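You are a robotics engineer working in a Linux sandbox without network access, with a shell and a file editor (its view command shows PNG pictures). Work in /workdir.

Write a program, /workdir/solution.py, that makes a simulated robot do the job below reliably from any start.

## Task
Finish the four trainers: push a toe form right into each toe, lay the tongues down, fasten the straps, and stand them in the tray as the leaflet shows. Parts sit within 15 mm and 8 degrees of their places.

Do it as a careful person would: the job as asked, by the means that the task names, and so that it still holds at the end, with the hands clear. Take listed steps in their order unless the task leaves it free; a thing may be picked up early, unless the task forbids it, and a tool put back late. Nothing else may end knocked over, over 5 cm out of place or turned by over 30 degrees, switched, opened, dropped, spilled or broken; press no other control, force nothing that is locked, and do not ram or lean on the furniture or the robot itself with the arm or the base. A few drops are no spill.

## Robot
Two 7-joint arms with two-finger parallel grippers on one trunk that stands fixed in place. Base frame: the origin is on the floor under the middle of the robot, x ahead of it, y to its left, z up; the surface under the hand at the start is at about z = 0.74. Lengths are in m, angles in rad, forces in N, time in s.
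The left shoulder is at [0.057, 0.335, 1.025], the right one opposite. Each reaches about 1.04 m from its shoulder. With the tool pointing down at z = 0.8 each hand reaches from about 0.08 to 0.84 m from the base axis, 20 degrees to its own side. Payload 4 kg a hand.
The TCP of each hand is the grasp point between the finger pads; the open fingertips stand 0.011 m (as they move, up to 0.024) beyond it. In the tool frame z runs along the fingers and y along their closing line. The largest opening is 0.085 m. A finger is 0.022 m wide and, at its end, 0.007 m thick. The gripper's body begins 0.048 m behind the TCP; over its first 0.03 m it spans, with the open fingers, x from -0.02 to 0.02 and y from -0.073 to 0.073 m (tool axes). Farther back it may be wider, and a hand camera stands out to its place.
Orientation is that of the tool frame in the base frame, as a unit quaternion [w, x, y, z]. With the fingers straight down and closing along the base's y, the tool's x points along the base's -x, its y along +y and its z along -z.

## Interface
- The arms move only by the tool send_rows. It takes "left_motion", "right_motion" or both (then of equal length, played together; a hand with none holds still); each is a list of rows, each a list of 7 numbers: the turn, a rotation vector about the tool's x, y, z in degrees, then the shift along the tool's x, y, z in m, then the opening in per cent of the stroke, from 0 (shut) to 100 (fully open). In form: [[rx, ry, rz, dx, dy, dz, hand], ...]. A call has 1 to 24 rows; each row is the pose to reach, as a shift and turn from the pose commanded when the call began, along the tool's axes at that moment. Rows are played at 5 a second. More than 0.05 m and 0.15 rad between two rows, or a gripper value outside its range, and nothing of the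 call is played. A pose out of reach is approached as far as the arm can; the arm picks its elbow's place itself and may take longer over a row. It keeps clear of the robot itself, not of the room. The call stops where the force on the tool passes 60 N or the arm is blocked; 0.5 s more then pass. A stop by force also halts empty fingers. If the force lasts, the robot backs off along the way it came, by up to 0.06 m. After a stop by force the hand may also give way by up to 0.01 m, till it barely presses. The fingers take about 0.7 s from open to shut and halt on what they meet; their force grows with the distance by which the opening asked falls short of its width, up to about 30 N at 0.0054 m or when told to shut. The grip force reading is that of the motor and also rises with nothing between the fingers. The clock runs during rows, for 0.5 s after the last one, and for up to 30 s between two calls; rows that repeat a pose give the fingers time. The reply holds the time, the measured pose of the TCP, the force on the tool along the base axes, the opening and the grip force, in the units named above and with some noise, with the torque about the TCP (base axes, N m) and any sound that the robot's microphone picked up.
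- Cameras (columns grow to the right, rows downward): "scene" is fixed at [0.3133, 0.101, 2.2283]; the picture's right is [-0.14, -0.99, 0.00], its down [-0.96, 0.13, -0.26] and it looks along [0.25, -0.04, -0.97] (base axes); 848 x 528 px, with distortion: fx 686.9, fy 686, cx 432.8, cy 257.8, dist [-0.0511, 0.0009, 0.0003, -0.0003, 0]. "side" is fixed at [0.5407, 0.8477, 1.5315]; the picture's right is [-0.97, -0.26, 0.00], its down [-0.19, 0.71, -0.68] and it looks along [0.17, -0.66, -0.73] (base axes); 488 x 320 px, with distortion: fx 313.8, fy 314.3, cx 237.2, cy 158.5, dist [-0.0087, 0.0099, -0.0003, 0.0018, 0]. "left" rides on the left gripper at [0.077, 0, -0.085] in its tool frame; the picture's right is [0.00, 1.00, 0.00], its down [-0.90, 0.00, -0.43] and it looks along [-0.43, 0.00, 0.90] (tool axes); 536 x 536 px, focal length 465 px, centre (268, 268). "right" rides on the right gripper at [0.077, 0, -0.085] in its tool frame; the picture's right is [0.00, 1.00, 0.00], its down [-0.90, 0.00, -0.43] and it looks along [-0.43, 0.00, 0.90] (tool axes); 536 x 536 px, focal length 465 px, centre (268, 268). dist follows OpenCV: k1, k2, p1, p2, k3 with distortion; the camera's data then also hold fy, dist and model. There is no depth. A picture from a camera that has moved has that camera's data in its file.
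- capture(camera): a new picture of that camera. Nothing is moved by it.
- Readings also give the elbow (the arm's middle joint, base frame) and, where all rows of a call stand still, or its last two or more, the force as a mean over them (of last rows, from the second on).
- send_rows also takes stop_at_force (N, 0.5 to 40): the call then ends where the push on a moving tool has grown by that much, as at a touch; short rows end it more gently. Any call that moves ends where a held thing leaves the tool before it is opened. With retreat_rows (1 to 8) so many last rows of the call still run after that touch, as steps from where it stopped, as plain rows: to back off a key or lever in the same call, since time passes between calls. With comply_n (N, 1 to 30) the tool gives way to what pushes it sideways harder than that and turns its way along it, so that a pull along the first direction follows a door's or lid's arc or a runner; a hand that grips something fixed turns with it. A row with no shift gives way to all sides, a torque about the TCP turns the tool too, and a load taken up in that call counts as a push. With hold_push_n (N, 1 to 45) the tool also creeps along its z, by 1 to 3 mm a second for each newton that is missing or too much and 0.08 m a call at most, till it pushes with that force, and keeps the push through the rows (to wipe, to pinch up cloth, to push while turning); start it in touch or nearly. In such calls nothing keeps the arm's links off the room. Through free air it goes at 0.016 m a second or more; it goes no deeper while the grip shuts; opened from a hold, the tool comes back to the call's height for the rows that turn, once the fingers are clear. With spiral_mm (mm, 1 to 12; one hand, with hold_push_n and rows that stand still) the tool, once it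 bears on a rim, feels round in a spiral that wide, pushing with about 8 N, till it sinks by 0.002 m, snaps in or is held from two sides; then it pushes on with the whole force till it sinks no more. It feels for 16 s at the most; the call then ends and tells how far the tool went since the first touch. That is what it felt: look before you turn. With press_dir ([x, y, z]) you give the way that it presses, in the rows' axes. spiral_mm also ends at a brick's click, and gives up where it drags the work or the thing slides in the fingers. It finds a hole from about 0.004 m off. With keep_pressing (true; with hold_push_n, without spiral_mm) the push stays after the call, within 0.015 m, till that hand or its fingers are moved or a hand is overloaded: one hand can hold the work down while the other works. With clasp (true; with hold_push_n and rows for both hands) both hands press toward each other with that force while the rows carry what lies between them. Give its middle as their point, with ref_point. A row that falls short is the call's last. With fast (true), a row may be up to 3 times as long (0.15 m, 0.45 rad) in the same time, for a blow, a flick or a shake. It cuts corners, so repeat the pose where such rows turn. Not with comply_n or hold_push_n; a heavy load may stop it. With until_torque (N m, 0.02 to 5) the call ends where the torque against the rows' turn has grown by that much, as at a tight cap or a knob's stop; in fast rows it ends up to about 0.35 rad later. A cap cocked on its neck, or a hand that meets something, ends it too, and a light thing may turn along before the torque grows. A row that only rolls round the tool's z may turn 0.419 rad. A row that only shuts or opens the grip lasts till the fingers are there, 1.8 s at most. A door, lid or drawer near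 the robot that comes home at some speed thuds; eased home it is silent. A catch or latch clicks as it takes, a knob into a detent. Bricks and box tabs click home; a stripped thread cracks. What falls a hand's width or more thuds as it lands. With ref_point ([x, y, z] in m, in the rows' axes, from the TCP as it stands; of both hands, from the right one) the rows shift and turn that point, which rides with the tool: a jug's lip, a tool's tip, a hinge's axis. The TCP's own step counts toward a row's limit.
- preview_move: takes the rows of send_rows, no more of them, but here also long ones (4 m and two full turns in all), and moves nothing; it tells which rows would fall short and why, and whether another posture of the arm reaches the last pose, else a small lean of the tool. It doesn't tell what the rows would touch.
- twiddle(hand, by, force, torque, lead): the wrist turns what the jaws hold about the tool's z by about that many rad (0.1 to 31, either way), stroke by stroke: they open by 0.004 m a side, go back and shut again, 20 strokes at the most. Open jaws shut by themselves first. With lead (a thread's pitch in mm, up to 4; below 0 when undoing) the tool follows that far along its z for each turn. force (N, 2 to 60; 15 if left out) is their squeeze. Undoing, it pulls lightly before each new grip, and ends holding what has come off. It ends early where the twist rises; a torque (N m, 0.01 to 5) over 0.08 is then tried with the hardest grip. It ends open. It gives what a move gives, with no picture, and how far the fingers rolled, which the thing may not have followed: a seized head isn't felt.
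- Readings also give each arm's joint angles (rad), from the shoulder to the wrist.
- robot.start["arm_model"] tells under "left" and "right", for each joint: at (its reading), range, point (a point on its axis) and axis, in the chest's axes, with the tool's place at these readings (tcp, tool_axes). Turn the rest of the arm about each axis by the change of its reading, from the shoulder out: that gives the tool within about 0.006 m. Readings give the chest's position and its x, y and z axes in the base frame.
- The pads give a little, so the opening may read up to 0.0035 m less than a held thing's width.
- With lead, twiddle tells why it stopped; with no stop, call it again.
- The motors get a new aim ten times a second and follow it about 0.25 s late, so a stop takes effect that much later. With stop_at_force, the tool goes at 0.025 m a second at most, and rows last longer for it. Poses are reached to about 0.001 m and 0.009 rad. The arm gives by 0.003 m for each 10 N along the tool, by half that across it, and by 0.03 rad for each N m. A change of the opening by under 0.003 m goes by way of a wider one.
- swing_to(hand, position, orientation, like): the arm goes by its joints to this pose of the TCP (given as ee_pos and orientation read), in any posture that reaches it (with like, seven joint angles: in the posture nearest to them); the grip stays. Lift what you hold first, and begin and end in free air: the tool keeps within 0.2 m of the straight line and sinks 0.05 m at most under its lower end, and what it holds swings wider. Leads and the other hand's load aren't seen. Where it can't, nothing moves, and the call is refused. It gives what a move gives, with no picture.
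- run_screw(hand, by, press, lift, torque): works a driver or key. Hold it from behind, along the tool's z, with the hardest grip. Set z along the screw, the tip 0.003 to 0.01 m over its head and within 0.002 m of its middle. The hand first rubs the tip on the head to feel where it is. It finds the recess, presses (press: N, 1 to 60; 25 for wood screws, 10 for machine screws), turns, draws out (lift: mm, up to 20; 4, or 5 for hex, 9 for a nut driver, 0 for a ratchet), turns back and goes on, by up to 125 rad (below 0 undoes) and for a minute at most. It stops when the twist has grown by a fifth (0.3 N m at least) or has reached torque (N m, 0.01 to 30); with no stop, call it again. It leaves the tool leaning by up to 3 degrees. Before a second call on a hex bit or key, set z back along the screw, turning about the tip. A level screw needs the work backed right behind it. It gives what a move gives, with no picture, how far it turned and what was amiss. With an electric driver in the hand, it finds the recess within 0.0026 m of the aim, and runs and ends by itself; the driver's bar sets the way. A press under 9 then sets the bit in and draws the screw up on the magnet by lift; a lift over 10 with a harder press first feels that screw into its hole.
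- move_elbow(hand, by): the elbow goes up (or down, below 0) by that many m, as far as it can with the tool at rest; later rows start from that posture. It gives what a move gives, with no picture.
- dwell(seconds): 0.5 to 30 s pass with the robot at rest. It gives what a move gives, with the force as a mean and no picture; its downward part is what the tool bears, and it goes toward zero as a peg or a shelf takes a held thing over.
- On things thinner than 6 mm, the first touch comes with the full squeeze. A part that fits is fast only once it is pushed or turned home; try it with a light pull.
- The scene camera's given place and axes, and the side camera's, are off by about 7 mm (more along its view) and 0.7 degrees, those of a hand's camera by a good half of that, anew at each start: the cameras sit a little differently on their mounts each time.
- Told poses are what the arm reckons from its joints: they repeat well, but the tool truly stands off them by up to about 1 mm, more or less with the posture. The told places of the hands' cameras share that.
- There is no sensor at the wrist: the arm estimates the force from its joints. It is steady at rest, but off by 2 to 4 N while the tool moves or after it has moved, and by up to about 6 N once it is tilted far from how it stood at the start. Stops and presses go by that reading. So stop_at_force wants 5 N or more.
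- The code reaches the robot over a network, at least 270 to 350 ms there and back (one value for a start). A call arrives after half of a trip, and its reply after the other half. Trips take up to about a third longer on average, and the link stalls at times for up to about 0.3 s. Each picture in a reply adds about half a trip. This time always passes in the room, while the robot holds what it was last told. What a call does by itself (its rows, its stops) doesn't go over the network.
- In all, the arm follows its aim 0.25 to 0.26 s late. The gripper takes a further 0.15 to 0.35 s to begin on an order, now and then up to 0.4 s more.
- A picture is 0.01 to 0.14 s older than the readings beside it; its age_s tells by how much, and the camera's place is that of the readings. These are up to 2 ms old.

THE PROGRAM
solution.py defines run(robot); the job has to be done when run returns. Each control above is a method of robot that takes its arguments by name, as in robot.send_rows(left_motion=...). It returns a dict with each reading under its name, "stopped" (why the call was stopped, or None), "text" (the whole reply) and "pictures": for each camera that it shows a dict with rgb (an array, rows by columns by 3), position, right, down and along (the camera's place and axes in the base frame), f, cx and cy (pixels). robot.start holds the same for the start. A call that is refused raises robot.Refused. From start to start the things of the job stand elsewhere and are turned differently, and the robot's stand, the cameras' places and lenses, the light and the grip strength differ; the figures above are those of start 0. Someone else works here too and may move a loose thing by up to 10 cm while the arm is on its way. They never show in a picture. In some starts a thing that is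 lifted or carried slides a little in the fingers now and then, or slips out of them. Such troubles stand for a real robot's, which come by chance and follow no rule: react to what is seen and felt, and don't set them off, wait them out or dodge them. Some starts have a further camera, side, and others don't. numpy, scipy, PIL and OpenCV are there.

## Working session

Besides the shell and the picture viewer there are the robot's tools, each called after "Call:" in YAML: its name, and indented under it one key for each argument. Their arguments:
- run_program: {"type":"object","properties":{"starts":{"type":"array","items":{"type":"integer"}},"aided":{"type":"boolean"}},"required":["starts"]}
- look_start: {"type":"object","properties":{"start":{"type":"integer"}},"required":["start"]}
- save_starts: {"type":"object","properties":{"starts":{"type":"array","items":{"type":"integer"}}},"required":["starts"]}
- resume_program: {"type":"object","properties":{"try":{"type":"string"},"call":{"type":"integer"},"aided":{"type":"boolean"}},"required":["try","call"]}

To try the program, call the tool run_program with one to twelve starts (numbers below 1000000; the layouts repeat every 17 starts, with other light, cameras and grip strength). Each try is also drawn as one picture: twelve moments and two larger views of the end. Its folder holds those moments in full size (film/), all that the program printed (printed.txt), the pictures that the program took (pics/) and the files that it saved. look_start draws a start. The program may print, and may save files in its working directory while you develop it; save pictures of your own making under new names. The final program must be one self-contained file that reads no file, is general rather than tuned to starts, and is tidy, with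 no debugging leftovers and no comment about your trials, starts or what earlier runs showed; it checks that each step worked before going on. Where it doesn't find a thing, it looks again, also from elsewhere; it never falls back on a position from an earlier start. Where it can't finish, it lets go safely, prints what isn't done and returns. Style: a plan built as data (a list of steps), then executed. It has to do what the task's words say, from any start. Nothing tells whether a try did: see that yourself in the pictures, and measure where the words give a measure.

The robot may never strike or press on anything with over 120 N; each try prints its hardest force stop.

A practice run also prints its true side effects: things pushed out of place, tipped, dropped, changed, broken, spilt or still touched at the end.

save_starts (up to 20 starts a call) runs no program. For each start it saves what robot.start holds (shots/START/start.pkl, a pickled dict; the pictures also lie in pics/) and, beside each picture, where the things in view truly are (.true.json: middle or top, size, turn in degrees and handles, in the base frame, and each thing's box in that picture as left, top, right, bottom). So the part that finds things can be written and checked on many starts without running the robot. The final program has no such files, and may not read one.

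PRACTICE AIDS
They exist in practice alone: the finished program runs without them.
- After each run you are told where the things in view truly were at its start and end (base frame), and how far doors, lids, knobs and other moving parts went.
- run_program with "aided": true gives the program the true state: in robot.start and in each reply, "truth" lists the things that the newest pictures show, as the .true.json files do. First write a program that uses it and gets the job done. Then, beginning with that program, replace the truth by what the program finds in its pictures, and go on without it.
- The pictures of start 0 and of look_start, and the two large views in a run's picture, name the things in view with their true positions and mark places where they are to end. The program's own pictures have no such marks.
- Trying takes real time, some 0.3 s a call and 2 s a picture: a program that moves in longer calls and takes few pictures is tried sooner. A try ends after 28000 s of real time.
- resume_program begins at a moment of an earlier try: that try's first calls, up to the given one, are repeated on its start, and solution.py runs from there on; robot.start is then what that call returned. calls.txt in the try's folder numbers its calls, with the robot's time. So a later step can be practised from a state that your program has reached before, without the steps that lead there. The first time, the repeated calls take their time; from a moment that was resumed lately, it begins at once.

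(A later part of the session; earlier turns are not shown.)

Call:
run_program:
  starts: [124,128,129,131,134,136,137,139,140]
  aided: true

```text
start 124: the program ran to its end; ended at 1545 s after 683 calls; force stops 0; side effects: none; picture: runs/034_start124/film.png
truly, at the start (base frame, m): pair tray middle [0.714, 0.081, 0.752], turned -89.0 degrees; blue left trainer middle [0.696, 0.363, 0.793], turned -86.0 degrees; toe form middle [0.977, 0.515, 0.76], turned -78.0 degrees; blue right trainer middle [0.679, 0.488, 0.793], turned -91.0 degrees; toe form middle [0.891, 0.302, 0.76], turned -179.0 degrees; green left trainer middle [0.697, -0.377, 0.793], turned -110.0 degrees; toe form middle [0.879, -0.202, 0.76], turned -4.0 degrees; green right trainer middle [0.689, -0.22, 0.793], turned -96.0 degrees; toe form middle [0.914, -0.356, 0.76], turned 147.0 degrees; blue left strap end middle [0.704, 0.286, 0.88], turned to 68.8 degrees (shut 0.0, open 70.0); blue left inner collar middle [0.663, 0.332, 0.812], turned to -0.0 degrees (shut 0.0, open 28.0); blue left strap middle [0.703, 0.304, 0.824], turned to 86.0 degrees (shut 0.0, open 88.0); blue left outer collar middle [0.659, 0.389, 0.812], turned to -0.0 degrees (shut 0.0, open 28.0); blue left tongue middle [0.719, 0.365, 0.845], turned to 60.0 degrees (shut 0.0, open 75.0); green right strap end middle [0.7, -0.144, 0.88], turned to 68.8 degrees (shut 0.0, open 70.0); blue right outer collar middle [0.644, 0.459, 0.812], turned to -0.0 degrees (shut 0.0, open 28.0)
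truly, at the end (base frame, m): pair tray middle [0.706, -0.015, 0.752], turned -90.0 degrees; blue left trainer middle [0.706, 0.142, 0.798], turned -90.0 degrees; toe form middle [0.756, 0.04, 0.788], turned -91.0 degrees; blue right trainer middle [0.705, 0.039, 0.798], turned -90.0 degrees; toe form middle [0.756, 0.14, 0.788], turned -91.0 degrees; green left trainer middle [0.707, -0.066, 0.798], turned -91.0 degrees; toe form middle [0.755, -0.064, 0.788], turned -95.0 degrees; green right trainer middle [0.706, -0.169, 0.798], turned -90.0 degrees; toe form middle [0.757, -0.168, 0.788], turned -92.0 degrees; blue right outer collar middle [0.67, 0.01, 0.817], turned to -0.0 degrees (shut 0.0, open 28.0); green left outer collar middle [0.673, -0.036, 0.817], turned to -0.0 degrees (shut 0.0, open 28.0); blue right tongue middle [0.7, 0.039, 0.825], turned to -0.0 degrees (shut 0.0, open 75.0); blue right strap middle [0.708, 0.057, 0.83], turned to -0.0 degrees (shut 0.0, open 88.0); green left tongue middle [0.703, -0.065, 0.825], turned to -0.0 degrees (shut 0.0, open 75.0); green left strap middle [0.71, -0.083, 0.83], turned to -0.0 degrees (shut 0.0, open 88.0); blue right inner collar middle [0.67, 0.067, 0.817], turned to -0.0 degrees (shut 0.0, open 28.0)
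truly, parts that move: blue left strap end turns from 0 (shut) to 70 (open) degrees: 68.8 at the start, -0 to 70.4 on the way, -0 at the end; blue left inner collar turns from 0 (shut) to 28 (open) degrees: -0 at the start, -0 to 10.7 on the way, -0 at the end; blue left strap turns from 0 (shut) to 88 (open) degrees: 86 at the start, -0 to 88 on the way, -0 at the end; blue left outer collar turns from 0 (shut) to 28 (open) degrees: -0 at the start, -0 to 10.4 on the way, -0 at the end; blue left tongue turns from 0 (shut) to 75 (open) degrees: 60 at the start, -0 to 62.2 on the way, -0 at the end; green right strap end turns from 0 (shut) to 70 (open) degrees: 68.8 at the start, -0 to 69.1 on the way, -0 at the end; blue right outer collar turns from 0 (shut) to 28 (open) degrees: -0 at the start, -0 to 10.9 on the way, -0 at the end; green left strap end turns from 0 (shut) to 70 (open) degrees: 68.8 at the start, -0 to 69.7 on the way, -0 at the end
; cpu 83

start 128: the program ran to its end; ended at 1615 s after 747 calls; force stops 0; side effects: none; picture: runs/034_start128/film.png
truly, at the start (base frame, m): pair tray middle [0.641, 0.069, 0.752], turned -90.0 degrees; blue left trainer middle [0.656, 0.365, 0.793], turned -93.0 degrees; toe form middle [0.895, 0.553, 0.76], turned 80.0 degrees; blue right trainer middle [0.644, 0.607, 0.793], turned -24.0 degrees; toe form middle [0.844, 0.324, 0.76], turned 177.0 degrees; green left trainer middle [0.653, -0.353, 0.793], turned -104.0 degrees; toe form middle [0.848, -0.148, 0.76], turned 4.0 degrees; green right trainer middle [0.65, -0.212, 0.793], turned -86.0 degrees; toe form middle [0.84, -0.378, 0.76], turned -3.0 degrees; blue left strap end middle [0.655, 0.287, 0.88], turned to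 68.8 degrees (shut 0.0, open 70.0); green right strap end middle [0.648, -0.135, 0.88], turned to 68.8 degrees (shut 0.0, open 70.0); blue left inner collar middle [0.62, 0.339, 0.812], turned to -0.0 degrees (shut 0.0, open 28.0); blue left strap middle [0.656, 0.305, 0.824], turned to 86.0 degrees (shut 0.0, open 88.0); blue left tongue middle [0.68, 0.364, 0.845], turned to 60.0 degrees (shut 0.0, open 75.0); green right inner collar middle [0.613, -0.187, 0.812], turned to -0.0 degrees (shut 0.0, open 28.0); blue left outer collar middle [0.623, 0.396, 0.812], turned to -0.0 degrees (shut 0.0, open 28.0)
truly, at the end (base frame, m): pair tray middle [0.641, 0.069, 0.752], turned -90.0 degrees; blue left trainer middle [0.64, 0.224, 0.798], turned -90.0 degrees; toe form middle [0.612, 0.609, 0.774], turned 134.0 degrees; blue right trainer middle [0.626, 0.626, 0.793], turned -42.0 degrees; toe form middle [0.691, 0.223, 0.788], turned -89.0 degrees; green left trainer middle [0.638, 0.016, 0.798], turned -91.0 degrees; toe form middle [0.689, 0.014, 0.788], turned -90.0 degrees; green right trainer middle [0.65, -0.212, 0.793], turned -86.0 degrees; toe form middle [0.575, -0.242, 0.834], turned -119.0 degrees; blue left outer collar middle [0.605, 0.253, 0.817], turned to -0.0 degrees (shut 0.0, open 28.0); green right outer collar middle [0.617, -0.244, 0.812], turned to -0.0 degrees (shut 0.0, open 28.0); blue left tongue middle [0.635, 0.225, 0.825], turned to -0.0 degrees (shut 0.0, open 75.0); blue left inner collar middle [0.605, 0.196, 0.817], turned to -0.0 degrees (shut 0.0, open 28.0); blue left strap end middle [0.643, 0.256, 0.816], turned to -0.0 degrees (shut 0.0, open 70.0); blue left strap middle [0.643, 0.207, 0.83], turned to -0.0 degrees (shut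 0.0, open 88.0); green right strap end middle [0.648, -0.135, 0.88], turned to 68.8 degrees (shut 0.0, open 70.0)
truly, parts that move: blue left strap end turns from 0 (shut) to 70 (open) degrees: 68.8 at the start, -0 to 70 on the way, -0 at the end; green right strap end turns from 0 (shut) to 70 (open) degrees: 68.8 at the start, 68.8 to 68.8 on the way, 68.8 at the end; blue left inner collar turns from 0 (shut) to 28 (open) degrees: -0 at the start, -0 to 13.1 on the way, -0 at the end; blue left strap turns from 0 (shut) to 88 (open) degrees: 86 at the start, -0 to 87.6 on the way, -0 at the end; blue left tongue turns from 0 (shut) to 75 (open) degrees: 60 at the start, -0 to 60.6 on the way, -0 at the end; green right inner collar turns from 0 (shut) to 28 (open) degrees: -0 at the start, -0 to -0 on the way, -0 at the end; blue left outer collar turns from 0 (shut) to 28 (open) degrees: -0 at the start, -0 to 10.6 on the way, -0 at the end; green left strap end turns from 0 (shut) to 70 (open) degrees: 68.8 at the start, -0 to 69.4 on the way, -0 at the end
; cpu 82

start 129: the program ran to its end; ended at 1596 s after 666 calls; force stops 0; side effects: none; picture: runs/034_start129/film.png
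truly, at the start (base frame, m): pair tray middle [0.713, 0.081, 0.752], turned -89.0 degrees; blue left trainer middle [0.696, 0.371, 0.793], turned -92.0 degrees; toe form middle [0.93, 0.508, 0.76], turned 112.0 degrees; blue right trainer middle [0.694, 0.565, 0.793], turned -4.0 degrees; toe form middle [0.895, 0.356, 0.76], turned -178.0 degrees; green left trainer middle [0.697, -0.374, 0.793], turned -80.0 degrees; toe form middle [0.893, -0.19, 0.76], turned 3.0 degrees; green right trainer middle [0.701, -0.232, 0.793], turned -93.0 degrees; toe form middle [0.952, -0.3, 0.76], turned 88.0 degrees; green right strap end middle [0.708, -0.155, 0.88], turned to 68.8 degrees (shut 0.0, open 70.0); green right inner collar middle [0.667, -0.203, 0.812], turned to -0.0 degrees (shut 0.0, open 28.0); green right strap middle [0.706, -0.173, 0.824], turned to 86.0 degrees (shut 0.0, open 88.0); blue left strap end middle [0.696, 0.294, 0.88], turned to 68.8 degrees (shut 0.0, open 70.0); green right outer collar middle [0.665, -0.26, 0.812], turned to -0.0 degrees (shut 0.0, open 28.0); green right tongue middle [0.725, -0.234, 0.845], turned to 60.0 degrees (shut 0.0, open 75.0); blue left inner collar middle [0.66, 0.345, 0.812], turned to -0.0 degrees (shut 0.0, open 28.0)
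truly, at the end (base frame, m): pair tray middle [0.713, 0.081, 0.752], turned -89.0 degrees; blue left trainer middle [0.711, 0.237, 0.798], turned -89.0 degrees; toe form middle [0.764, 0.137, 0.788], turned -89.0 degrees; blue right trainer middle [0.713, 0.135, 0.798], turned -89.0 degrees; toe form middle [0.761, 0.235, 0.788], turned -85.0 degrees; green left trainer middle [0.712, 0.03, 0.798], turned -89.0 degrees; toe form middle [0.765, -0.072, 0.788], turned -89.0 degrees; green right trainer middle [0.714, -0.074, 0.798], turned -89.0 degrees; toe form middle [0.762, 0.028, 0.788], turned -84.0 degrees; blue left outer collar middle [0.676, 0.266, 0.817], turned to -0.0 degrees (shut 0.0, open 28.0); blue left inner collar middle [0.676, 0.209, 0.817], turned to -0.0 degrees (shut 0.0, open 28.0); blue left tongue middle [0.706, 0.238, 0.825], turned to -0.0 degrees (shut 0.0, open 75.0); blue left strap end middle [0.714, 0.269, 0.816], turned to -0.0 degrees (shut 0.0, open 70.0); blue left strap middle [0.714, 0.22, 0.83], turned to -0.0 degrees (shut 0.0, open 88.0); blue right inner collar middle [0.678, 0.162, 0.817], turned to -0.0 degrees (shut 0.0, open 28.0); blue right strap middle [0.716, 0.152, 0.83], turned to -0.0 degrees (shut 0.0, open 88.0)
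truly, parts that move: green right strap end turns from 0 (shut) to 70 (open) degrees: 68.8 at the start, -0 to 69.4 on the way, -0 at the end; green right inner collar turns from 0 (shut) to 28 (open) degrees: -0 at the start, -0 to 11.7 on the way, -0 at the end; green right strap turns from 0 (shut) to 88 (open) degrees: 86 at the start, -0 to 86.7 on the way, -0 at the end; blue left strap end turns from 0 (shut) to 70 (open) degrees: 68.8 at the start, -0 to 70.4 on the way, -0 at the end; green right outer collar turns from 0 (shut) to 28 (open) degrees: -0 at the start, -0 to 11.2 on the way, -0 at the end; green right tongue turns from 0 (shut) to 75 (open) degrees: 60 at the start, -0 to 62.2 on the way, -0 at the end; blue left inner collar turns from 0 (shut) to 28 (open) degrees: -0 at the start, -0 to 12.2 on the way, -0 at the end; blue left strap turns from 0 (shut) to 88 (open) degrees: 86 at the start, -0 to 88 on the way, -0 at the end
; cpu 76

start 131: the program ran to its end; ended at 1390 s after 640 calls; force stops 0; side effects: none; picture: runs/034_start131/film.png
truly, at the start (base frame, m): pair tray middle [0.648, 0.081, 0.752], turned -86.0 degrees; blue left trainer middle [0.633, 0.384, 0.793], turned -89.0 degrees; toe form middle [0.895, 0.481, 0.76], turned 95.0 degrees; blue right trainer middle [0.655, 0.543, 0.793], turned -81.0 degrees; toe form middle [0.843, 0.291, 0.76], turned 179.0 degrees; green left trainer middle [0.665, -0.417, 0.793], turned -62.0 degrees; toe form middle [0.877, -0.185, 0.76], turned -175.0 degrees; green right trainer middle [0.661, -0.245, 0.793], turned -91.0 degrees; toe form middle [0.851, -0.359, 0.76], turned 174.0 degrees; blue left strap end middle [0.638, 0.307, 0.88], turned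 to 68.8 degrees (shut 0.0, open 70.0); blue left inner collar middle [0.599, 0.356, 0.812], turned to -0.0 degrees (shut 0.0, open 28.0); blue left strap middle [0.637, 0.325, 0.824], turned to 86.0 degrees (shut 0.0, open 88.0); green right strap end middle [0.666, -0.168, 0.88], turned to 68.8 degrees (shut 0.0, open 70.0); blue left tongue middle [0.656, 0.386, 0.845], turned to 60.0 degrees (shut 0.0, open 75.0); blue left outer collar middle [0.597, 0.413, 0.812], turned to -0.0 degrees (shut 0.0, open 28.0); green right inner collar middle [0.627, -0.217, 0.812], turned to -0.0 degrees (shut 0.0, open 28.0)
truly, at the end (base frame, m): pair tray middle [0.648, 0.081, 0.752], turned -86.0 degrees; blue left trainer middle [0.633, 0.384, 0.793], turned -89.0 degrees; toe form middle [0.725, 0.1, 0.768], turned -37.0 degrees; blue right trainer middle [0.635, 0.114, 0.825], turned -85.0 degrees; toe form middle [0.702, 0.158, 0.765], turned -87.0 degrees; green left trainer middle [0.662, -0.368, 0.793], turned -90.0 degrees; toe form middle [0.581, -0.371, 0.838], turned -106.0 degrees; green right trainer middle [0.661, -0.245, 0.793], turned -91.0 degrees; toe form middle [0.674, 0.113, 0.823], turned -78.0 degrees; blue right strap middle [0.629, 0.117, 0.861], turned to -0.0 degrees (shut 0.0, open 88.0); blue right inner collar middle [0.594, 0.132, 0.846], turned to -0.0 degrees (shut 0.0, open 28.0); blue right tongue middle [0.624, 0.102, 0.848], turned to 0.1 degrees (shut 0.0, open 75.0); blue right outer collar middle [0.599, 0.08, 0.823], turned to -0.0 degrees (shut 0.0, open 28.0); blue right strap end middle [0.636, 0.077, 0.829], turned to -0.0 degrees (shut 0.0, open 70.0); blue left strap end middle [0.638, 0.307, 0.88], turned to 68.8 degrees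 (shut 0.0, open 70.0); blue left strap middle [0.637, 0.325, 0.824], turned to 86.0 degrees (shut 0.0, open 88.0)
truly, parts that move: blue left strap end turns from 0 (shut) to 70 (open) degrees: 68.8 at the start, 68.8 to 68.8 on the way, 68.8 at the end; blue left inner collar turns from 0 (shut) to 28 (open) degrees: -0 at the start, -0 to -0 on the way, -0 at the end; blue left strap turns from 0 (shut) to 88 (open) degrees: 86 at the start, 86 to 86 on the way, 86 at the end; green right strap end turns from 0 (shut) to 70 (open) degrees: 68.8 at the start, 68.8 to 68.8 on the way, 68.8 at the end; blue left tongue turns from 0 (shut) to 75 (open) degrees: 60 at the start, 60 to 60 on the way, 60 at the end; blue left outer collar turns from 0 (shut) to 28 (open) degrees: -0 at the start, -0 to -0 on the way, -0 at the end; green right inner collar turns from 0 (shut) to 28 (open) degrees: -0 at the start, -0 to -0 on the way, -0 at the end; green right outer collar turns from 0 (shut) to 28 (open) degrees: -0 at the start, -0 to -0 on the way, -0 at the end
 cpu 121

start 134: the program ran to its end; ended at 1623 s after 681 calls; force stops 0; side effects: none; picture: runs/034_start134/film.png
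truly, at the start (base frame, m): pair tray middle [0.635, 0.075, 0.752], turned 87.0 degrees; blue left trainer middle [0.652, 0.367, 0.793], turned -84.0 degrees; toe form middle [0.965, 0.516, 0.76], turned 110.0 degrees; blue right trainer middle [0.641, 0.495, 0.793], turned -92.0 degrees; toe form middle [0.915, 0.379, 0.76], turned 84.0 degrees; green left trainer middle [0.638, -0.4, 0.793], turned -90.0 degrees; toe form middle [0.901, -0.209, 0.76], turned -125.0 degrees; green right trainer middle [0.652, -0.216, 0.793], turned -96.0 degrees; toe form middle [0.903, -0.379, 0.76], turned -138.0 degrees; blue left strap end middle [0.663, 0.29, 0.88], turned to 68.8 degrees (shut 0.0, open 70.0); blue left inner collar middle [0.62, 0.335, 0.812], turned to -0.0 degrees (shut 0.0, open 28.0); blue left strap middle [0.661, 0.308, 0.824], turned to 86.0 degrees (shut 0.0, open 88.0); blue left tongue middle [0.676, 0.37, 0.845], turned to 60.0 degrees (shut 0.0, open 75.0); blue left outer collar middle [0.614, 0.392, 0.812], turned to -0.0 degrees (shut 0.0, open 28.0); green right strap end middle [0.662, -0.139, 0.88], turned to 68.8 degrees (shut 0.0, open 70.0); green right outer collar middle [0.615, -0.241, 0.812], turned to -0.0 degrees (shut 0.0, open 28.0)
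truly, at the end (base frame, m): pair tray middle [0.635, 0.075, 0.752], turned 87.0 degrees; blue left trainer middle [0.625, -0.081, 0.798], turned 88.0 degrees; toe form middle [0.574, -0.078, 0.788], turned 88.0 degrees; blue right trainer middle [0.63, 0.023, 0.798], turned 87.0 degrees; toe form middle [0.58, 0.023, 0.788], turned 83.0 degrees; green left trainer middle [0.634, 0.129, 0.798], turned 87.0 degrees; toe form middle [0.585, 0.131, 0.788], turned 89.0 degrees; green right trainer middle [0.641, 0.231, 0.798], turned 87.0 degrees; toe form middle [0.591, 0.234, 0.788], turned 87.0 degrees; green right strap end middle [0.64, 0.264, 0.816], turned to -0.0 degrees (shut 0.0, open 70.0); green right strap middle [0.638, 0.214, 0.83], turned to -0.0 degrees (shut 0.0, open 88.0); green right tongue middle [0.646, 0.232, 0.825], turned to -0.0 degrees (shut 0.0, open 75.0); green right outer collar middle [0.677, 0.259, 0.817], turned to -0.0 degrees (shut 0.0, open 28.0); green left strap middle [0.632, 0.146, 0.83], turned to -0.0 degrees (shut 0.0, open 88.0); green right inner collar middle [0.675, 0.202, 0.817], turned to -0.0 degrees (shut 0.0, open 28.0); green left tongue middle [0.638, 0.128, 0.825], turned to -0.0 degrees (shut 0.0, open 75.0)
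truly, parts that move: blue left strap end turns from 0 (shut) to 70 (open) degrees: 68.8 at the start, -0 to 69.1 on the way, -0 at the end; blue left inner collar turns from 0 (shut) to 28 (open) degrees: -0 at the start, -0 to 11.7 on the way, -0 at the end; blue left strap turns from 0 (shut) to 88 (open) degrees: 86 at the start, -0 to 86.4 on the way, -0 at the end; blue left tongue turns from 0 (shut) to 75 (open) degrees: 60 at the start, -0 to 61.2 on the way, -0 at the end; blue left outer collar turns from 0 (shut) to 28 (open) degrees: -0 at the start, -0 to 10.3 on the way, -0 at the end; green right strap end turns from 0 (shut) to 70 (open) degrees: 68.8 at the start, -0 to 69.7 on the way, -0 at the end; green right outer collar turns from 0 (shut) to 28 (open) degrees: -0 at the start, -0 to 10.9 on the way, -0 at the end; blue right outer collar turns from 0 (shut) to 28 (open) degrees: -0 at the start, -0 to 10.6 on the way, -0 at the end
; cpu 90

start 136: the program ran to its end; ended at 1604 s after 696 calls; force stops 0; side effects: none; picture: runs/034_start136/film.png
truly, at the start (base frame, m): pair tray middle [0.652, 0.069, 0.752], turned -90.0 degrees; blue left trainer middle [0.635, 0.392, 0.793], turned -86.0 degrees; toe form middle [0.886, 0.482, 0.76], turned -112.0 degrees; blue right trainer middle [0.674, 0.539, 0.793], turned -93.0 degrees; toe form middle [0.879, 0.347, 0.76], turned 72.0 degrees; green left trainer middle [0.643, -0.372, 0.793], turned -89.0 degrees; toe form middle [0.835, -0.152, 0.76], turned -2.0 degrees; green right trainer middle [0.665, -0.233, 0.793], turned -90.0 degrees; toe form middle [0.904, -0.32, 0.76], turned 4.0 degrees; blue left strap end middle [0.643, 0.315, 0.88], turned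 to 68.8 degrees (shut 0.0, open 70.0); green right strap end middle [0.668, -0.156, 0.88], turned to 68.8 degrees (shut 0.0, open 70.0); green right inner collar middle [0.63, -0.205, 0.812], turned to -0.0 degrees (shut 0.0, open 28.0); blue left strap middle [0.641, 0.333, 0.824], turned to 86.0 degrees (shut 0.0, open 88.0); blue left inner collar middle [0.602, 0.362, 0.812], turned to -0.0 degrees (shut 0.0, open 28.0); green right strap middle [0.668, -0.173, 0.824], turned to 86.0 degrees (shut 0.0, open 88.0); green right outer collar middle [0.63, -0.262, 0.812], turned to -0.0 degrees (shut 0.0, open 28.0)
truly, at the end (base frame, m): pair tray middle [0.652, 0.069, 0.752], turned -90.0 degrees; blue left trainer middle [0.653, 0.225, 0.798], turned -90.0 degrees; toe form middle [0.702, 0.124, 0.788], turned -91.0 degrees; blue right trainer middle [0.651, 0.124, 0.798], turned -90.0 degrees; toe form middle [0.701, 0.013, 0.788], turned -89.0 degrees; green left trainer middle [0.649, 0.015, 0.798], turned -89.0 degrees; toe form middle [0.704, 0.225, 0.788], turned -90.0 degrees; green right trainer middle [0.65, -0.087, 0.798], turned -90.0 degrees; toe form middle [0.701, -0.086, 0.788], turned -90.0 degrees; blue left outer collar middle [0.618, 0.254, 0.817], turned to -0.0 degrees (shut 0.0, open 28.0); blue left inner collar middle [0.619, 0.197, 0.817], turned to -0.0 degrees (shut 0.0, open 28.0); blue left tongue middle [0.648, 0.225, 0.825], turned to -0.0 degrees (shut 0.0, open 75.0); blue left strap end middle [0.656, 0.257, 0.816], turned to -0.0 degrees (shut 0.0, open 70.0); blue left strap middle [0.656, 0.207, 0.83], turned to -0.0 degrees (shut 0.0, open 88.0); blue right inner collar middle [0.617, 0.152, 0.817], turned to -0.0 degrees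 (shut 0.0, open 28.0); blue right strap middle [0.654, 0.141, 0.83], turned to -0.0 degrees (shut 0.0, open 88.0)
truly, parts that move: blue left strap end turns from 0 (shut) to 70 (open) degrees: 68.8 at the start, -0 to 69.3 on the way, -0 at the end; green right strap end turns from 0 (shut) to 70 (open) degrees: 68.8 at the start, -0 to 69.5 on the way, -0 at the end; green right inner collar turns from 0 (shut) to 28 (open) degrees: -0 at the start, -0 to 11.3 on the way, -0 at the end; blue left strap turns from 0 (shut) to 88 (open) degrees: 86 at the start, -0 to 86.6 on the way, -0 at the end; blue left inner collar turns from 0 (shut) to 28 (open) degrees: -0 at the start, -0 to 11.8 on the way, -0 at the end; green right strap turns from 0 (shut) to 88 (open) degrees: 86 at the start, -0 to 86.9 on the way, -0 at the end; green right outer collar turns from 0 (shut) to 28 (open) degrees: -0 at the start, -0 to 10.3 on the way, -0 at the end; blue left tongue turns from 0 (shut) to 75 (open) degrees: 60 at the start, -0 to 61.8 on the way, -0 at the end
; cpu 87

start 137: the program ran to its end; ended at 1475 s after 635 calls; force stops 0; side effects: none; picture: runs/034_start137/film.png
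truly, at the start (base frame, m): pair tray middle [0.701, 0.094, 0.752], turned -90.0 degrees; blue left trainer middle [0.72, 0.372, 0.793], turned -90.0 degrees; toe form middle [0.903, 0.506, 0.76], turned -29.0 degrees; blue right trainer middle [0.707, 0.561, 0.793], turned -49.0 degrees; toe form middle [0.909, 0.248, 0.76], turned -178.0 degrees; green left trainer middle [0.682, -0.364, 0.793], turned -78.0 degrees; toe form middle [0.887, -0.142, 0.76], turned 0.0 degrees; green right trainer middle [0.693, -0.191, 0.793], turned -86.0 degrees; toe form middle [1.007, -0.32, 0.76], turned -75.0 degrees; green right strap end middle [0.69, -0.114, 0.88], turned to 68.8 degrees (shut 0.0, open 70.0); green right inner collar middle [0.656, -0.166, 0.812], turned to -0.0 degrees (shut 0.0, open 28.0); green right strap middle [0.691, -0.132, 0.824], turned to 86.0 degrees (shut 0.0, open 88.0); green right outer collar middle [0.661, -0.223, 0.812], turned to -0.0 degrees (shut 0.0, open 28.0); green right tongue middle [0.717, -0.19, 0.845], turned to 60.0 degrees (shut 0.0, open 75.0); green left outer collar middle [0.642, -0.343, 0.812], turned to -0.0 degrees (shut 0.0, open 28.0); blue right strap end middle [0.658, 0.621, 0.88], turned to 68.8 degrees (shut 0.0, open 70.0)
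truly, at the end (base frame, m): pair tray middle [0.701, 0.094, 0.752], turned -90.0 degrees; blue left trainer middle [0.699, 0.251, 0.798], turned -90.0 degrees; toe form middle [0.751, 0.147, 0.788], turned -82.0 degrees; blue right trainer middle [0.7, 0.147, 0.798], turned -90.0 degrees; toe form middle [0.75, 0.25, 0.788], turned -90.0 degrees; green left trainer middle [0.699, 0.043, 0.798], turned -89.0 degrees; toe form middle [0.75, -0.057, 0.788], turned -94.0 degrees; green right trainer middle [0.7, -0.059, 0.798], turned -90.0 degrees; toe form middle [0.75, 0.041, 0.788], turned -86.0 degrees; blue left outer collar middle [0.664, 0.28, 0.817], turned to -0.0 degrees (shut 0.0, open 28.0); blue left inner collar middle [0.665, 0.223, 0.817], turned to -0.0 degrees (shut 0.0, open 28.0); blue left tongue middle [0.695, 0.251, 0.825], turned to -0.0 degrees (shut 0.0, open 75.0); blue left strap middle [0.702, 0.234, 0.83], turned to -0.0 degrees (shut 0.0, open 88.0); blue left strap end middle [0.702, 0.283, 0.816], turned to -0.0 degrees (shut 0.0, open 70.0); blue right inner collar middle [0.665, 0.174, 0.817], turned to -0.0 degrees (shut 0.0, open 28.0); blue right strap middle [0.703, 0.164, 0.83], turned to -0.0 degrees (shut 0.0, open 88.0)
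truly, parts that move: green right strap end turns from 0 (shut) to 70 (open) degrees: 68.8 at the start, -0 to 70.4 on the way, -0 at the end; green right inner collar turns from 0 (shut) to 28 (open) degrees: -0 at the start, -0 to 10.4 on the way, -0 at the end; green right strap turns from 0 (shut) to 88 (open) degrees: 86 at the start, -0 to 88 on the way, -0 at the end; green right outer collar turns from 0 (shut) to 28 (open) degrees: -0 at the start, -0 to 11.5 on the way, -0 at the end; green right tongue turns from 0 (shut) to 75 (open) degrees: 60 at the start, -0 to 61.8 on the way, -0 at the end; green left outer collar turns from 0 (shut) to 28 (open) degrees: -0 at the start, -0 to 10.4 on the way, -0 at the end; blue right strap end turns from 0 (shut) to 70 (open) degrees: 68.8 at the start, -0 to 69.9 on the way, -0 at the end; blue right strap turns from 0 (shut) to 88 (open) degrees: 86 at the start, -0 to 87.4 on the way, -0 at the end
; cpu 64

start 139: the program ran to its end; ended at 1144 s after 496 calls; force stops 0; side effects: none; picture: runs/034_start139/film.png
truly, at the start (base frame, m): pair tray middle [0.661, 0.083, 0.752], turned -90.0 degrees; blue left trainer middle [0.648, 0.397, 0.793], turned -86.0 degrees; toe form middle [0.966, 0.453, 0.76], turned 133.0 degrees; blue right trainer middle [0.628, 0.585, 0.793], turned -73.0 degrees; toe form middle [0.891, 0.305, 0.76], turned -169.0 degrees; green left trainer middle [0.642, -0.363, 0.793], turned -97.0 degrees; toe form middle [0.851, -0.193, 0.76], turned -1.0 degrees; green right trainer middle [0.643, -0.199, 0.793], turned -94.0 degrees; toe form middle [0.886, -0.339, 0.76], turned 127.0 degrees; green right strap end middle [0.651, -0.122, 0.88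], turned to 68.8 degrees (shut 0.0, open 70.0); green right inner collar middle [0.61, -0.169, 0.812], turned to -0.0 degrees (shut 0.0, open 28.0); green right strap middle [0.649, -0.14, 0.824], turned to 86.0 degrees (shut 0.0, open 88.0); green right tongue middle [0.667, -0.201, 0.845], turned to 60.0 degrees (shut 0.0, open 75.0); blue left strap end middle [0.657, 0.32, 0.88], turned to 68.8 degrees (shut 0.0, open 70.0); green right outer collar middle [0.607, -0.226, 0.812], turned to -0.0 degrees (shut 0.0, open 28.0); blue left strap middle [0.655, 0.338, 0.824], turned to 86.0 degrees (shut 0.0, open 88.0)
truly, at the end (base frame, m): pair tray middle [0.661, 0.083, 0.752], turned -90.0 degrees; blue left trainer middle [0.659, 0.237, 0.798], turned -89.0 degrees; toe form middle [0.71, 0.137, 0.788], turned -90.0 degrees; blue right trainer middle [0.659, 0.135, 0.798], turned -89.0 degrees; toe form middle [0.709, 0.238, 0.788], turned -89.0 degrees; green left trainer middle [0.662, 0.03, 0.798], turned -90.0 degrees; toe form middle [0.714, -0.073, 0.788], turned -90.0 degrees; green right trainer middle [0.663, -0.073, 0.798], turned -90.0 degrees; toe form middle [0.712, 0.03, 0.788], turned -88.0 degrees; blue left outer collar middle [0.623, 0.266, 0.817], turned to -0.0 degrees (shut 0.0, open 28.0); blue left inner collar middle [0.624, 0.209, 0.817], turned to -0.0 degrees (shut 0.0, open 28.0); blue left tongue middle [0.654, 0.238, 0.825], turned to -0.0 degrees (shut 0.0, open 75.0); blue left strap end middle [0.661, 0.27, 0.816], turned to -0.0 degrees (shut 0.0, open 70.0); blue left strap middle [0.662, 0.22, 0.83], turned to -0.0 degrees (shut 0.0, open 88.0); blue right inner collar middle [0.624, 0.163, 0.817], turned to -0.0 degrees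 (shut 0.0, open 28.0); blue right strap middle [0.662, 0.153, 0.83], turned to -0.0 degrees (shut 0.0, open 88.0)
truly, parts that move: green right strap end turns from 0 (shut) to 70 (open) degrees: 68.8 at the start, -0 to 69.1 on the way, -0 at the end; green right inner collar turns from 0 (shut) to 28 (open) degrees: -0 at the start, -0 to 11.7 on the way, -0 at the end; green right strap turns from 0 (shut) to 88 (open) degrees: 86 at the start, -0 to 86.4 on the way, -0 at the end; green right tongue turns from 0 (shut) to 75 (open) degrees: 60 at the start, -0 to 64.3 on the way, -0 at the end; blue left strap end turns from 0 (shut) to 70 (open) degrees: 68.8 at the start, -0 to 69.3 on the way, -0 at the end; green right outer collar turns from 0 (shut) to 28 (open) degrees: -0 at the start, -0 to 10.7 on the way, -0 at the end; blue left strap turns from 0 (shut) to 88 (open) degrees: 86 at the start, -0 to 86.7 on the way, -0 at the end; blue left inner collar turns from 0 (shut) to 28 (open) degrees: -0 at the start, -0 to 12.4 on the way, -0 at the end
; cpu 51

start 140: the program ran to its end; ended at 1683 s after 742 calls; force stops 0; side effects: none; picture: runs/034_start140/film.png
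truly, at the start (base frame, m): pair tray middle [0.692, 0.079, 0.752], turned -89.0 degrees; blue left trainer middle [0.701, 0.37, 0.793], turned -88.0 degrees; toe form middle [0.997, 0.506, 0.76], turned -60.0 degrees; blue right trainer middle [0.686, 0.579, 0.793], turned -35.0 degrees; toe form middle [0.877, 0.318, 0.76], turned 177.0 degrees; green left trainer middle [0.719, -0.329, 0.793], turned -88.0 degrees; toe form middle [0.889, -0.221, 0.76], turned -4.0 degrees; green right trainer middle [0.692, -0.217, 0.793], turned -88.0 degrees; toe form middle [0.937, -0.387, 0.76], turned 119.0 degrees; green right strap end middle [0.693, -0.14, 0.88], turned to 68.8 degrees (shut 0.0, open 70.0); green right inner collar middle [0.657, -0.19, 0.812], turned to -0.0 degrees (shut 0.0, open 28.0); blue left strap end middle [0.707, 0.293, 0.88], turned to 68.8 degrees (shut 0.0, open 70.0); green right strap middle [0.693, -0.157, 0.824], turned to 86.0 degrees (shut 0.0, open 88.0); green right outer collar middle [0.659, -0.247, 0.812], turned to -0.0 degrees (shut 0.0, open 28.0); green right tongue middle [0.716, -0.217, 0.845], turned to 60.0 degrees (shut 0.0, open 75.0); blue left inner collar middle [0.668, 0.341, 0.812], turned to -0.0 degrees (shut 0.0, open 28.0)
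truly, at the end (base frame, m): pair tray middle [0.692, 0.079, 0.752], turned -89.0 degrees; blue left trainer middle [0.69, 0.235, 0.798], turned -89.0 degrees; toe form middle [0.741, 0.136, 0.788], turned -87.0 degrees; blue right trainer middle [0.689, 0.133, 0.798], turned -88.0 degrees; toe form middle [0.741, 0.235, 0.788], turned -89.0 degrees; green left trainer middle [0.693, 0.026, 0.798], turned -90.0 degrees; toe form middle [0.744, 0.026, 0.788], turned -90.0 degrees; green right trainer middle [0.695, -0.076, 0.798], turned -89.0 degrees; toe form middle [0.746, -0.074, 0.788], turned -89.0 degrees; blue left outer collar middle [0.654, 0.263, 0.817], turned to -0.0 degrees (shut 0.0, open 28.0); blue left inner collar middle [0.656, 0.206, 0.817], turned to -0.0 degrees (shut 0.0, open 28.0); blue left tongue middle [0.685, 0.235, 0.825], turned to -0.0 degrees (shut 0.0, open 75.0); blue left strap end middle [0.692, 0.267, 0.816], turned to -0.0 degrees (shut 0.0, open 70.0); blue left strap middle [0.693, 0.218, 0.83], turned to -0.0 degrees (shut 0.0, open 88.0); blue right inner collar middle [0.654, 0.16, 0.817], turned to -0.0 degrees (shut 0.0, open 28.0); blue right strap middle [0.692, 0.151, 0.83], turned to -0.0 degrees (shut 0.0, open 88.0)
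truly, parts that move: green right strap end turns from 0 (shut) to 70 (open) degrees: 68.8 at the start, -0 to 70.4 on the way, -0 at the end; green right inner collar turns from 0 (shut) to 28 (open) degrees: -0 at the start, -0 to 11.2 on the way, -0 at the end; blue left strap end turns from 0 (shut) to 70 (open) degrees: 68.8 at the start, -0 to 69.2 on the way, -0 at the end; green right strap turns from 0 (shut) to 88 (open) degrees: 86 at the start, -0 to 88 on the way, -0 at the end; green right outer collar turns from 0 (shut) to 28 (open) degrees: -0 at the start, -0 to 14.7 on the way, -0 at the end; green right tongue turns from 0 (shut) to 75 (open) degrees: 60 at the start, -0 to 63.1 on the way, -0 at the end; blue left inner collar turns from 0 (shut) to 28 (open) degrees: -0 at the start, -0 to 10.7 on the way, -0 at the end; blue left strap turns from 0 (shut) to 88 (open) degrees: 86 at the start, -0 to 86.4 on the way, -0 at the end
; cpu 82
```

```bash
cd /workdir; python3 dev/s.py 034 | cut -c1-700
```

```text
== 124 
  #26 I:gl N D P (-4,1,56 t17 y-1)s47/1 U (22,2,42 t2 y-1)s28/1 U (51,-1,43 t1 y0)s2/0 
  #99 I:br P (-3,-1,55 t16 y0)s46/-2 U (18,-2,42 t2 y0)s33/-3 U (52,1,43 t1 y-1)s1/1 
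  #145 I:gr N D ~ t P (-9,-1,57 t18 y1)s50/-1 U (24,-2,42 t2 y0)s26/-3 U (51,0,43 t1 y-2)s2/0 
  #218 I:bl N...x3 D D P LEFT#301 (-6,5,49 t16 y2)s55/10 H (25,3,42 t1 y10)s24/-1 U (51,-4,43 t1 y5)s1/-7 Y = Y = U (51,-3,43 t1 y4)s0/-6 Y (50,2,43 t1 y-1)s2/1 T...x4 St t...x3 St...x3 Mgl LEFT#515 ~ [right hand was stopped on its way] ?gl Mgl Mgr Mbr Mbl ~ t ?br Mbl ~ t Mgl [noway move green left]...x12 ND Mgr [noway move green right] Mgr [noway move green right] [noway move green right] [During handling of above exception, another exce] [too many setbacks] 
  END 683 calls 1544.1 s; cpu 83
== 128 REF:swing_to it found no way there; nothing #23 REF:swing_to it found no way there; nothing #25 
  #30 I:br D P LEFT#59 ~ ~ (-45,-2,72 t93 y-84)srolled/0 X D [left hand nohold] ~ ?f X D LEFT#120 [left hand nohold] ~ ?f X D LEFT#165 ~ [left hand was stopped on its way] back LEFT#168 ?f Tip (-27,0,52 t138 y171)srolled/0 U (-23,-1,34 t166 y176)srolled/0 X D [left hand nohold] ~ ?f X D [left hand nohold] ~ ?f X [noway reach into blue right] Tip (-22,-1,34 t166 y176)srolled/0 U = X [noway reach into blue right] ND 
  #340 I:gl N...x3 P (-7,0,57 t18 y-1)s50/0 U (26,2,42 t1 y0)s24/2 U (52,-1,43 t1 y1)s1/-2 
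  #422 I:bl N D P LEFT#461 ~ t ~ t X D ~ 
  #489 I:bl P (-9,1,57 t17 y0)s50/3 U (17,2,42 t2 y5)s33/-1 U (51,0,43 t1 y1)s1/-1 
  #537 I:gr N D D P LEFT#593 ~ ~ t 
  #605 I:gr ?f [no toe form is left on table] ND (52,-1,43 t1 y1)s0/-1 T T St t St Mgl Mbl t 
  END 747 calls 1615.1 s; cpu 82
== 129 Mbr 
  #40 I:br D D P LEFT#88 (-13,-0,58 t20 y1)s54/-2 U (17,-2,42 t2 y-3)s33/-2 U (51,0,43 t1 y0)s0/1 
  #118 I:gl D D P (-12,2,57 t19 y1)s53/3 U (6,6,46 t8 y8)s43/3 U (8,6,45 t6 y9)s42/3 S (45,-1,43 t1 y8)s8/-5 S (50,-3,43 t1 y7)s3/-6 Y t = Y t = U (50,-3,43 t1 y5)s3/-4 
  #249 I:gr N [form moved] 
  #260 I:gr N D D P (-11,-3,58 t19 y-2)s52/-2 U (14,-2,42 t2 y-5)s36/0 U (51,1,43 t1 y0)s2/0 
  #350 I:bl N...x3 D P LEFT#420 (-12,7,50 t17 y2)s61/10 H (25,3,42 t2 y10)s27/-2 U (51,-3,43 t1 y7)s0/-7 Y (50,-3,43 t1 y5)s1/-5 T...x4 St...x4 Mgl Mgr Mbr Mbl 
  END 666 calls 1596.3 s; cpu 76
== 131 REF:swing_to it found no way there; nothing #23 REF:swing_to it found no way there; nothing #25 Mgl ~ ~ 
  #44 I:gl N D P LEFT#86 ~ ~ t X D [right hand nohold] ~ ?f X [noway reach into green left] X [noway reach into green left] Tip U t X [noway reach into green left]...x3 Tip U t X [noway reach into green left] ND 
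  #198 I:br D LEFT#207 ~ [left hand was stopped on its way] ?f 
  #215 I:br N D D ~ [left hand nohold] ?f 
  #291 I:br ?f [form unseen] 
  #329 I:br N D P (-9,-3,57 t18 y0)s50/-3 U (10,-4,44 t5 y-1)s41/-4 U (10,-4,43 t3 y-1)s40/-3 S (41,-1,43 t0 y0)s9/-1 S (51,-1,43 t1 y0)s1/0 
  #428 I:gr ?f [no toe form is left on table] ND 
  #465 I:bl ?f [no toe form is left on table] ND = T St Mbr t ?br ?br [lost sight of blue right] ?br...x3 [lost sight of blue right] ?br...x3 [lost sight of blue right] [lost sight of blue right] [During handling of above exception, another exce] [too many setbacks] 
  END 640 calls 1389.6 s; cpu 121
== 134 Mgl 
  #41 I:gl P LEFT#50 ~ [right hand was stopped on its way] ~ ?f 
  #58 I:gl D P LEFT#82 ~ [right hand was stopped on its way] ?f 
  #90 I:gl P (-11,1,58 t19 y0)s51/2 U (18,2,42 t2 y2)s31/1 U (50,-0,43 t1 y1)s3/0 
  #140 I:br D ~ t ~ P LEFT#173 (-2,-2,54 t15 y-1)s43/-4 U (2,-6,48 t13 y-1)s46/-9 S (45,-0,43 t1 y-5)s5/3 S (50,2,43 t1 y-5)s1/3 
  #216 I:bl D D P LEFT#265 (-8,1,57 t18 y-1)s50/-1 U (29,2,42 t1 y1)s21/2 U (51,-0,43 t1 y0)s2/0 
  #296 I:gr (50,-0,43 t1 y1) Mgl Mgr [noway reach into green right] Mgr 
  #345 I:gr Mgr [noway reach into green right] Mgr 
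  #377 I:gr D t P LEFT#410 (-11,-2,57 t19 y-1)s51/-2 U (20,-3,42 t2 y-5)s29/0 U (51,-0,43 t1 y0)s2/-1 T T t T T St t St...x3 Mgr t Mgr Mgl Mgl Mbl Mbr 
  END 681 calls 1623.0 s; cpu 90
== 136 
  #27 I:br D P LEFT#51 ~ [left hand was stopped on its way] ?f 
  #59 I:br D LEFT#70 P LEFT#83 ~ [left hand was stopped on its way] ?f (-29,-5,67 t104 y-107)srolled/0 X D ~ 
  #136 I:br P LEFT#153 (-10,-1,57 t19 y0)s51/-2 U (18,-2,42 t2 y-1)s32/-1 U (50,0,43 t1 y-1)s2/-1 
  #183 I:gl D ~ P (-6,1,56 t17 y0)s48/2 U (22,2,42 t2 y1)s30/2 U (52,-2,43 t1 y0)s1/-2 
  #251 I:bl D t P LEFT#285 (-8,2,56 t18 y-1)s48/2 U (25,2,42 t1 y0)s27/2 U (39,-0,43 t0 y0)s12/1 S (51,0,43 t1 y0)s2/0 
  #327 I:gr N D D LEFT#364 ~ [left hand was stopped on its way] ?f 
  #373 I:gr D P LEFT#399 ~ [right hand was stopped on its way] ?f 
  #407 I:gr D LEFT#416 ~ [right hand was stopped on its way] ?f 
  #424 I:gr D P LEFT#456 (-9,-1,57 t18 y0)s51/-2 U (30,-2,42 t1 y-1)s21/-2 U (51,1,43 t1 y0)s2/-1 T...x4 St...x3 t St Mgl Mgr Mbr t Mbl t 
  END 696 calls 1603.5 s; cpu 87
== 137 Mbr 
  #42 I:br P LEFT#59 (-17,4,51 t19 y1)s65/8 H (10,1,45 t8 y7)s40/1 U (10,1,44 t4 y8)s41/-1 S (41,-1,43 t1 y8)s9/-5 S (50,0,43 t1 y8)s1/-4 
  #112 I:gl P LEFT#129 (-10,7,50 t16 y4)s59/8 H (24,4,42 t2 y9)s26/0 U (50,-4,43 t1 y6)s2/-6 Y t (50,-5,43 t1 y6)s1/-7 Y t = U (51,-2,43 t1 y3)s3/-3 
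  #185 I:gr N...x3 D t D P LEFT#269 (-8,-2,56 t17 y-3)s50/-4 U (-3,-5,54 t12 y-4)s55/-6 H (18,-3,42 t2 y-9)s33/1 U (50,4,43 t1 y-7)s2/7 Y (50,2,43 t1 y-4)s2/4 
  #320 I:bl N...x4 D P (-7,1,57 t18 y-1)s47/1 U (16,1,42 t2 y2)s33/0 U (51,0,43 t1 y-1)s1/-1 T...x4 St...x4 Mgl t Mgr t Mbr Mbl 
  END 635 calls 1474.4 s; cpu 64
== 139 
  #27 I:br D D P LEFT#75 (-12,-2,58 t19 y1)s53/-1 U (20,-3,42 t2 y-2)s30/-2 U (52,1,43 t1 y0)s1/1 
  #105 I:gl D P LEFT#138 (-8,1,57 t18 y-1)s50/0 U (26,2,42 t1 y0)s24/1 U (50,0,43 t1 y2)s3/0 
  #168 I:bl N P LEFT#197 (-13,2,58 t20 y1)s54/1 U (19,1,42 t2 y4)s30/-2 U (50,0,43 t1 y0)s3/0 
  #227 I:gr N P LEFT#256 (-5,-1,56 t17 y1)s48/-1 U (16,-2,42 t2 y0)s34/-2 U (51,1,43 t1 y0)s2/-1 T...x4 St St t...x3 Mgl Mgr Mbr Mbl t 
  END 496 calls 1144.1 s; cpu 51
== 140 
  #27 I:br D P (-11,-2,57 t19 y0)s52/-5 U (15,-2,42 t2 y2)s36/-1 U (51,1,43 t1 y1)s0/1 
  #88 I:gl N N D t P LEFT#139 ~ ~ (-29,3,66 t100 y100)srolled/0 X D [right hand nohold] ~ ?f X D ~ 
  #211 I:gl D ~ D P (-7,1,56 t18 y0)s48/2 U (27,2,42 t1 y1)s23/2 U (51,-0,43 t1 y0)s2/1 
  #293 I:gr N D t D P LEFT#347 ~ ~ (-25,6,66 t101 y112)srolled/0 X D ~ 
  #375 I:gr D ~ P (-2,-3,54 t15 y-2)s46/-6 U (2,-5,48 t13 y-2)s47/-8 H (29,-2,42 t1 y-3)s21/0 U (51,-0,43 t1 y-1)s2/0 
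  #448 I:bl N D ~ t D P (-7,2,56 t18 y0)s49/2 U (22,3,42 t2 y1)s29/2 U (52,-2,43 t1 y-1)s2/-1 T...x4 St...x3 t St Mgl Mgr Mbr Mbl 
  END 742 calls 1682.4 s; cpu 82
```

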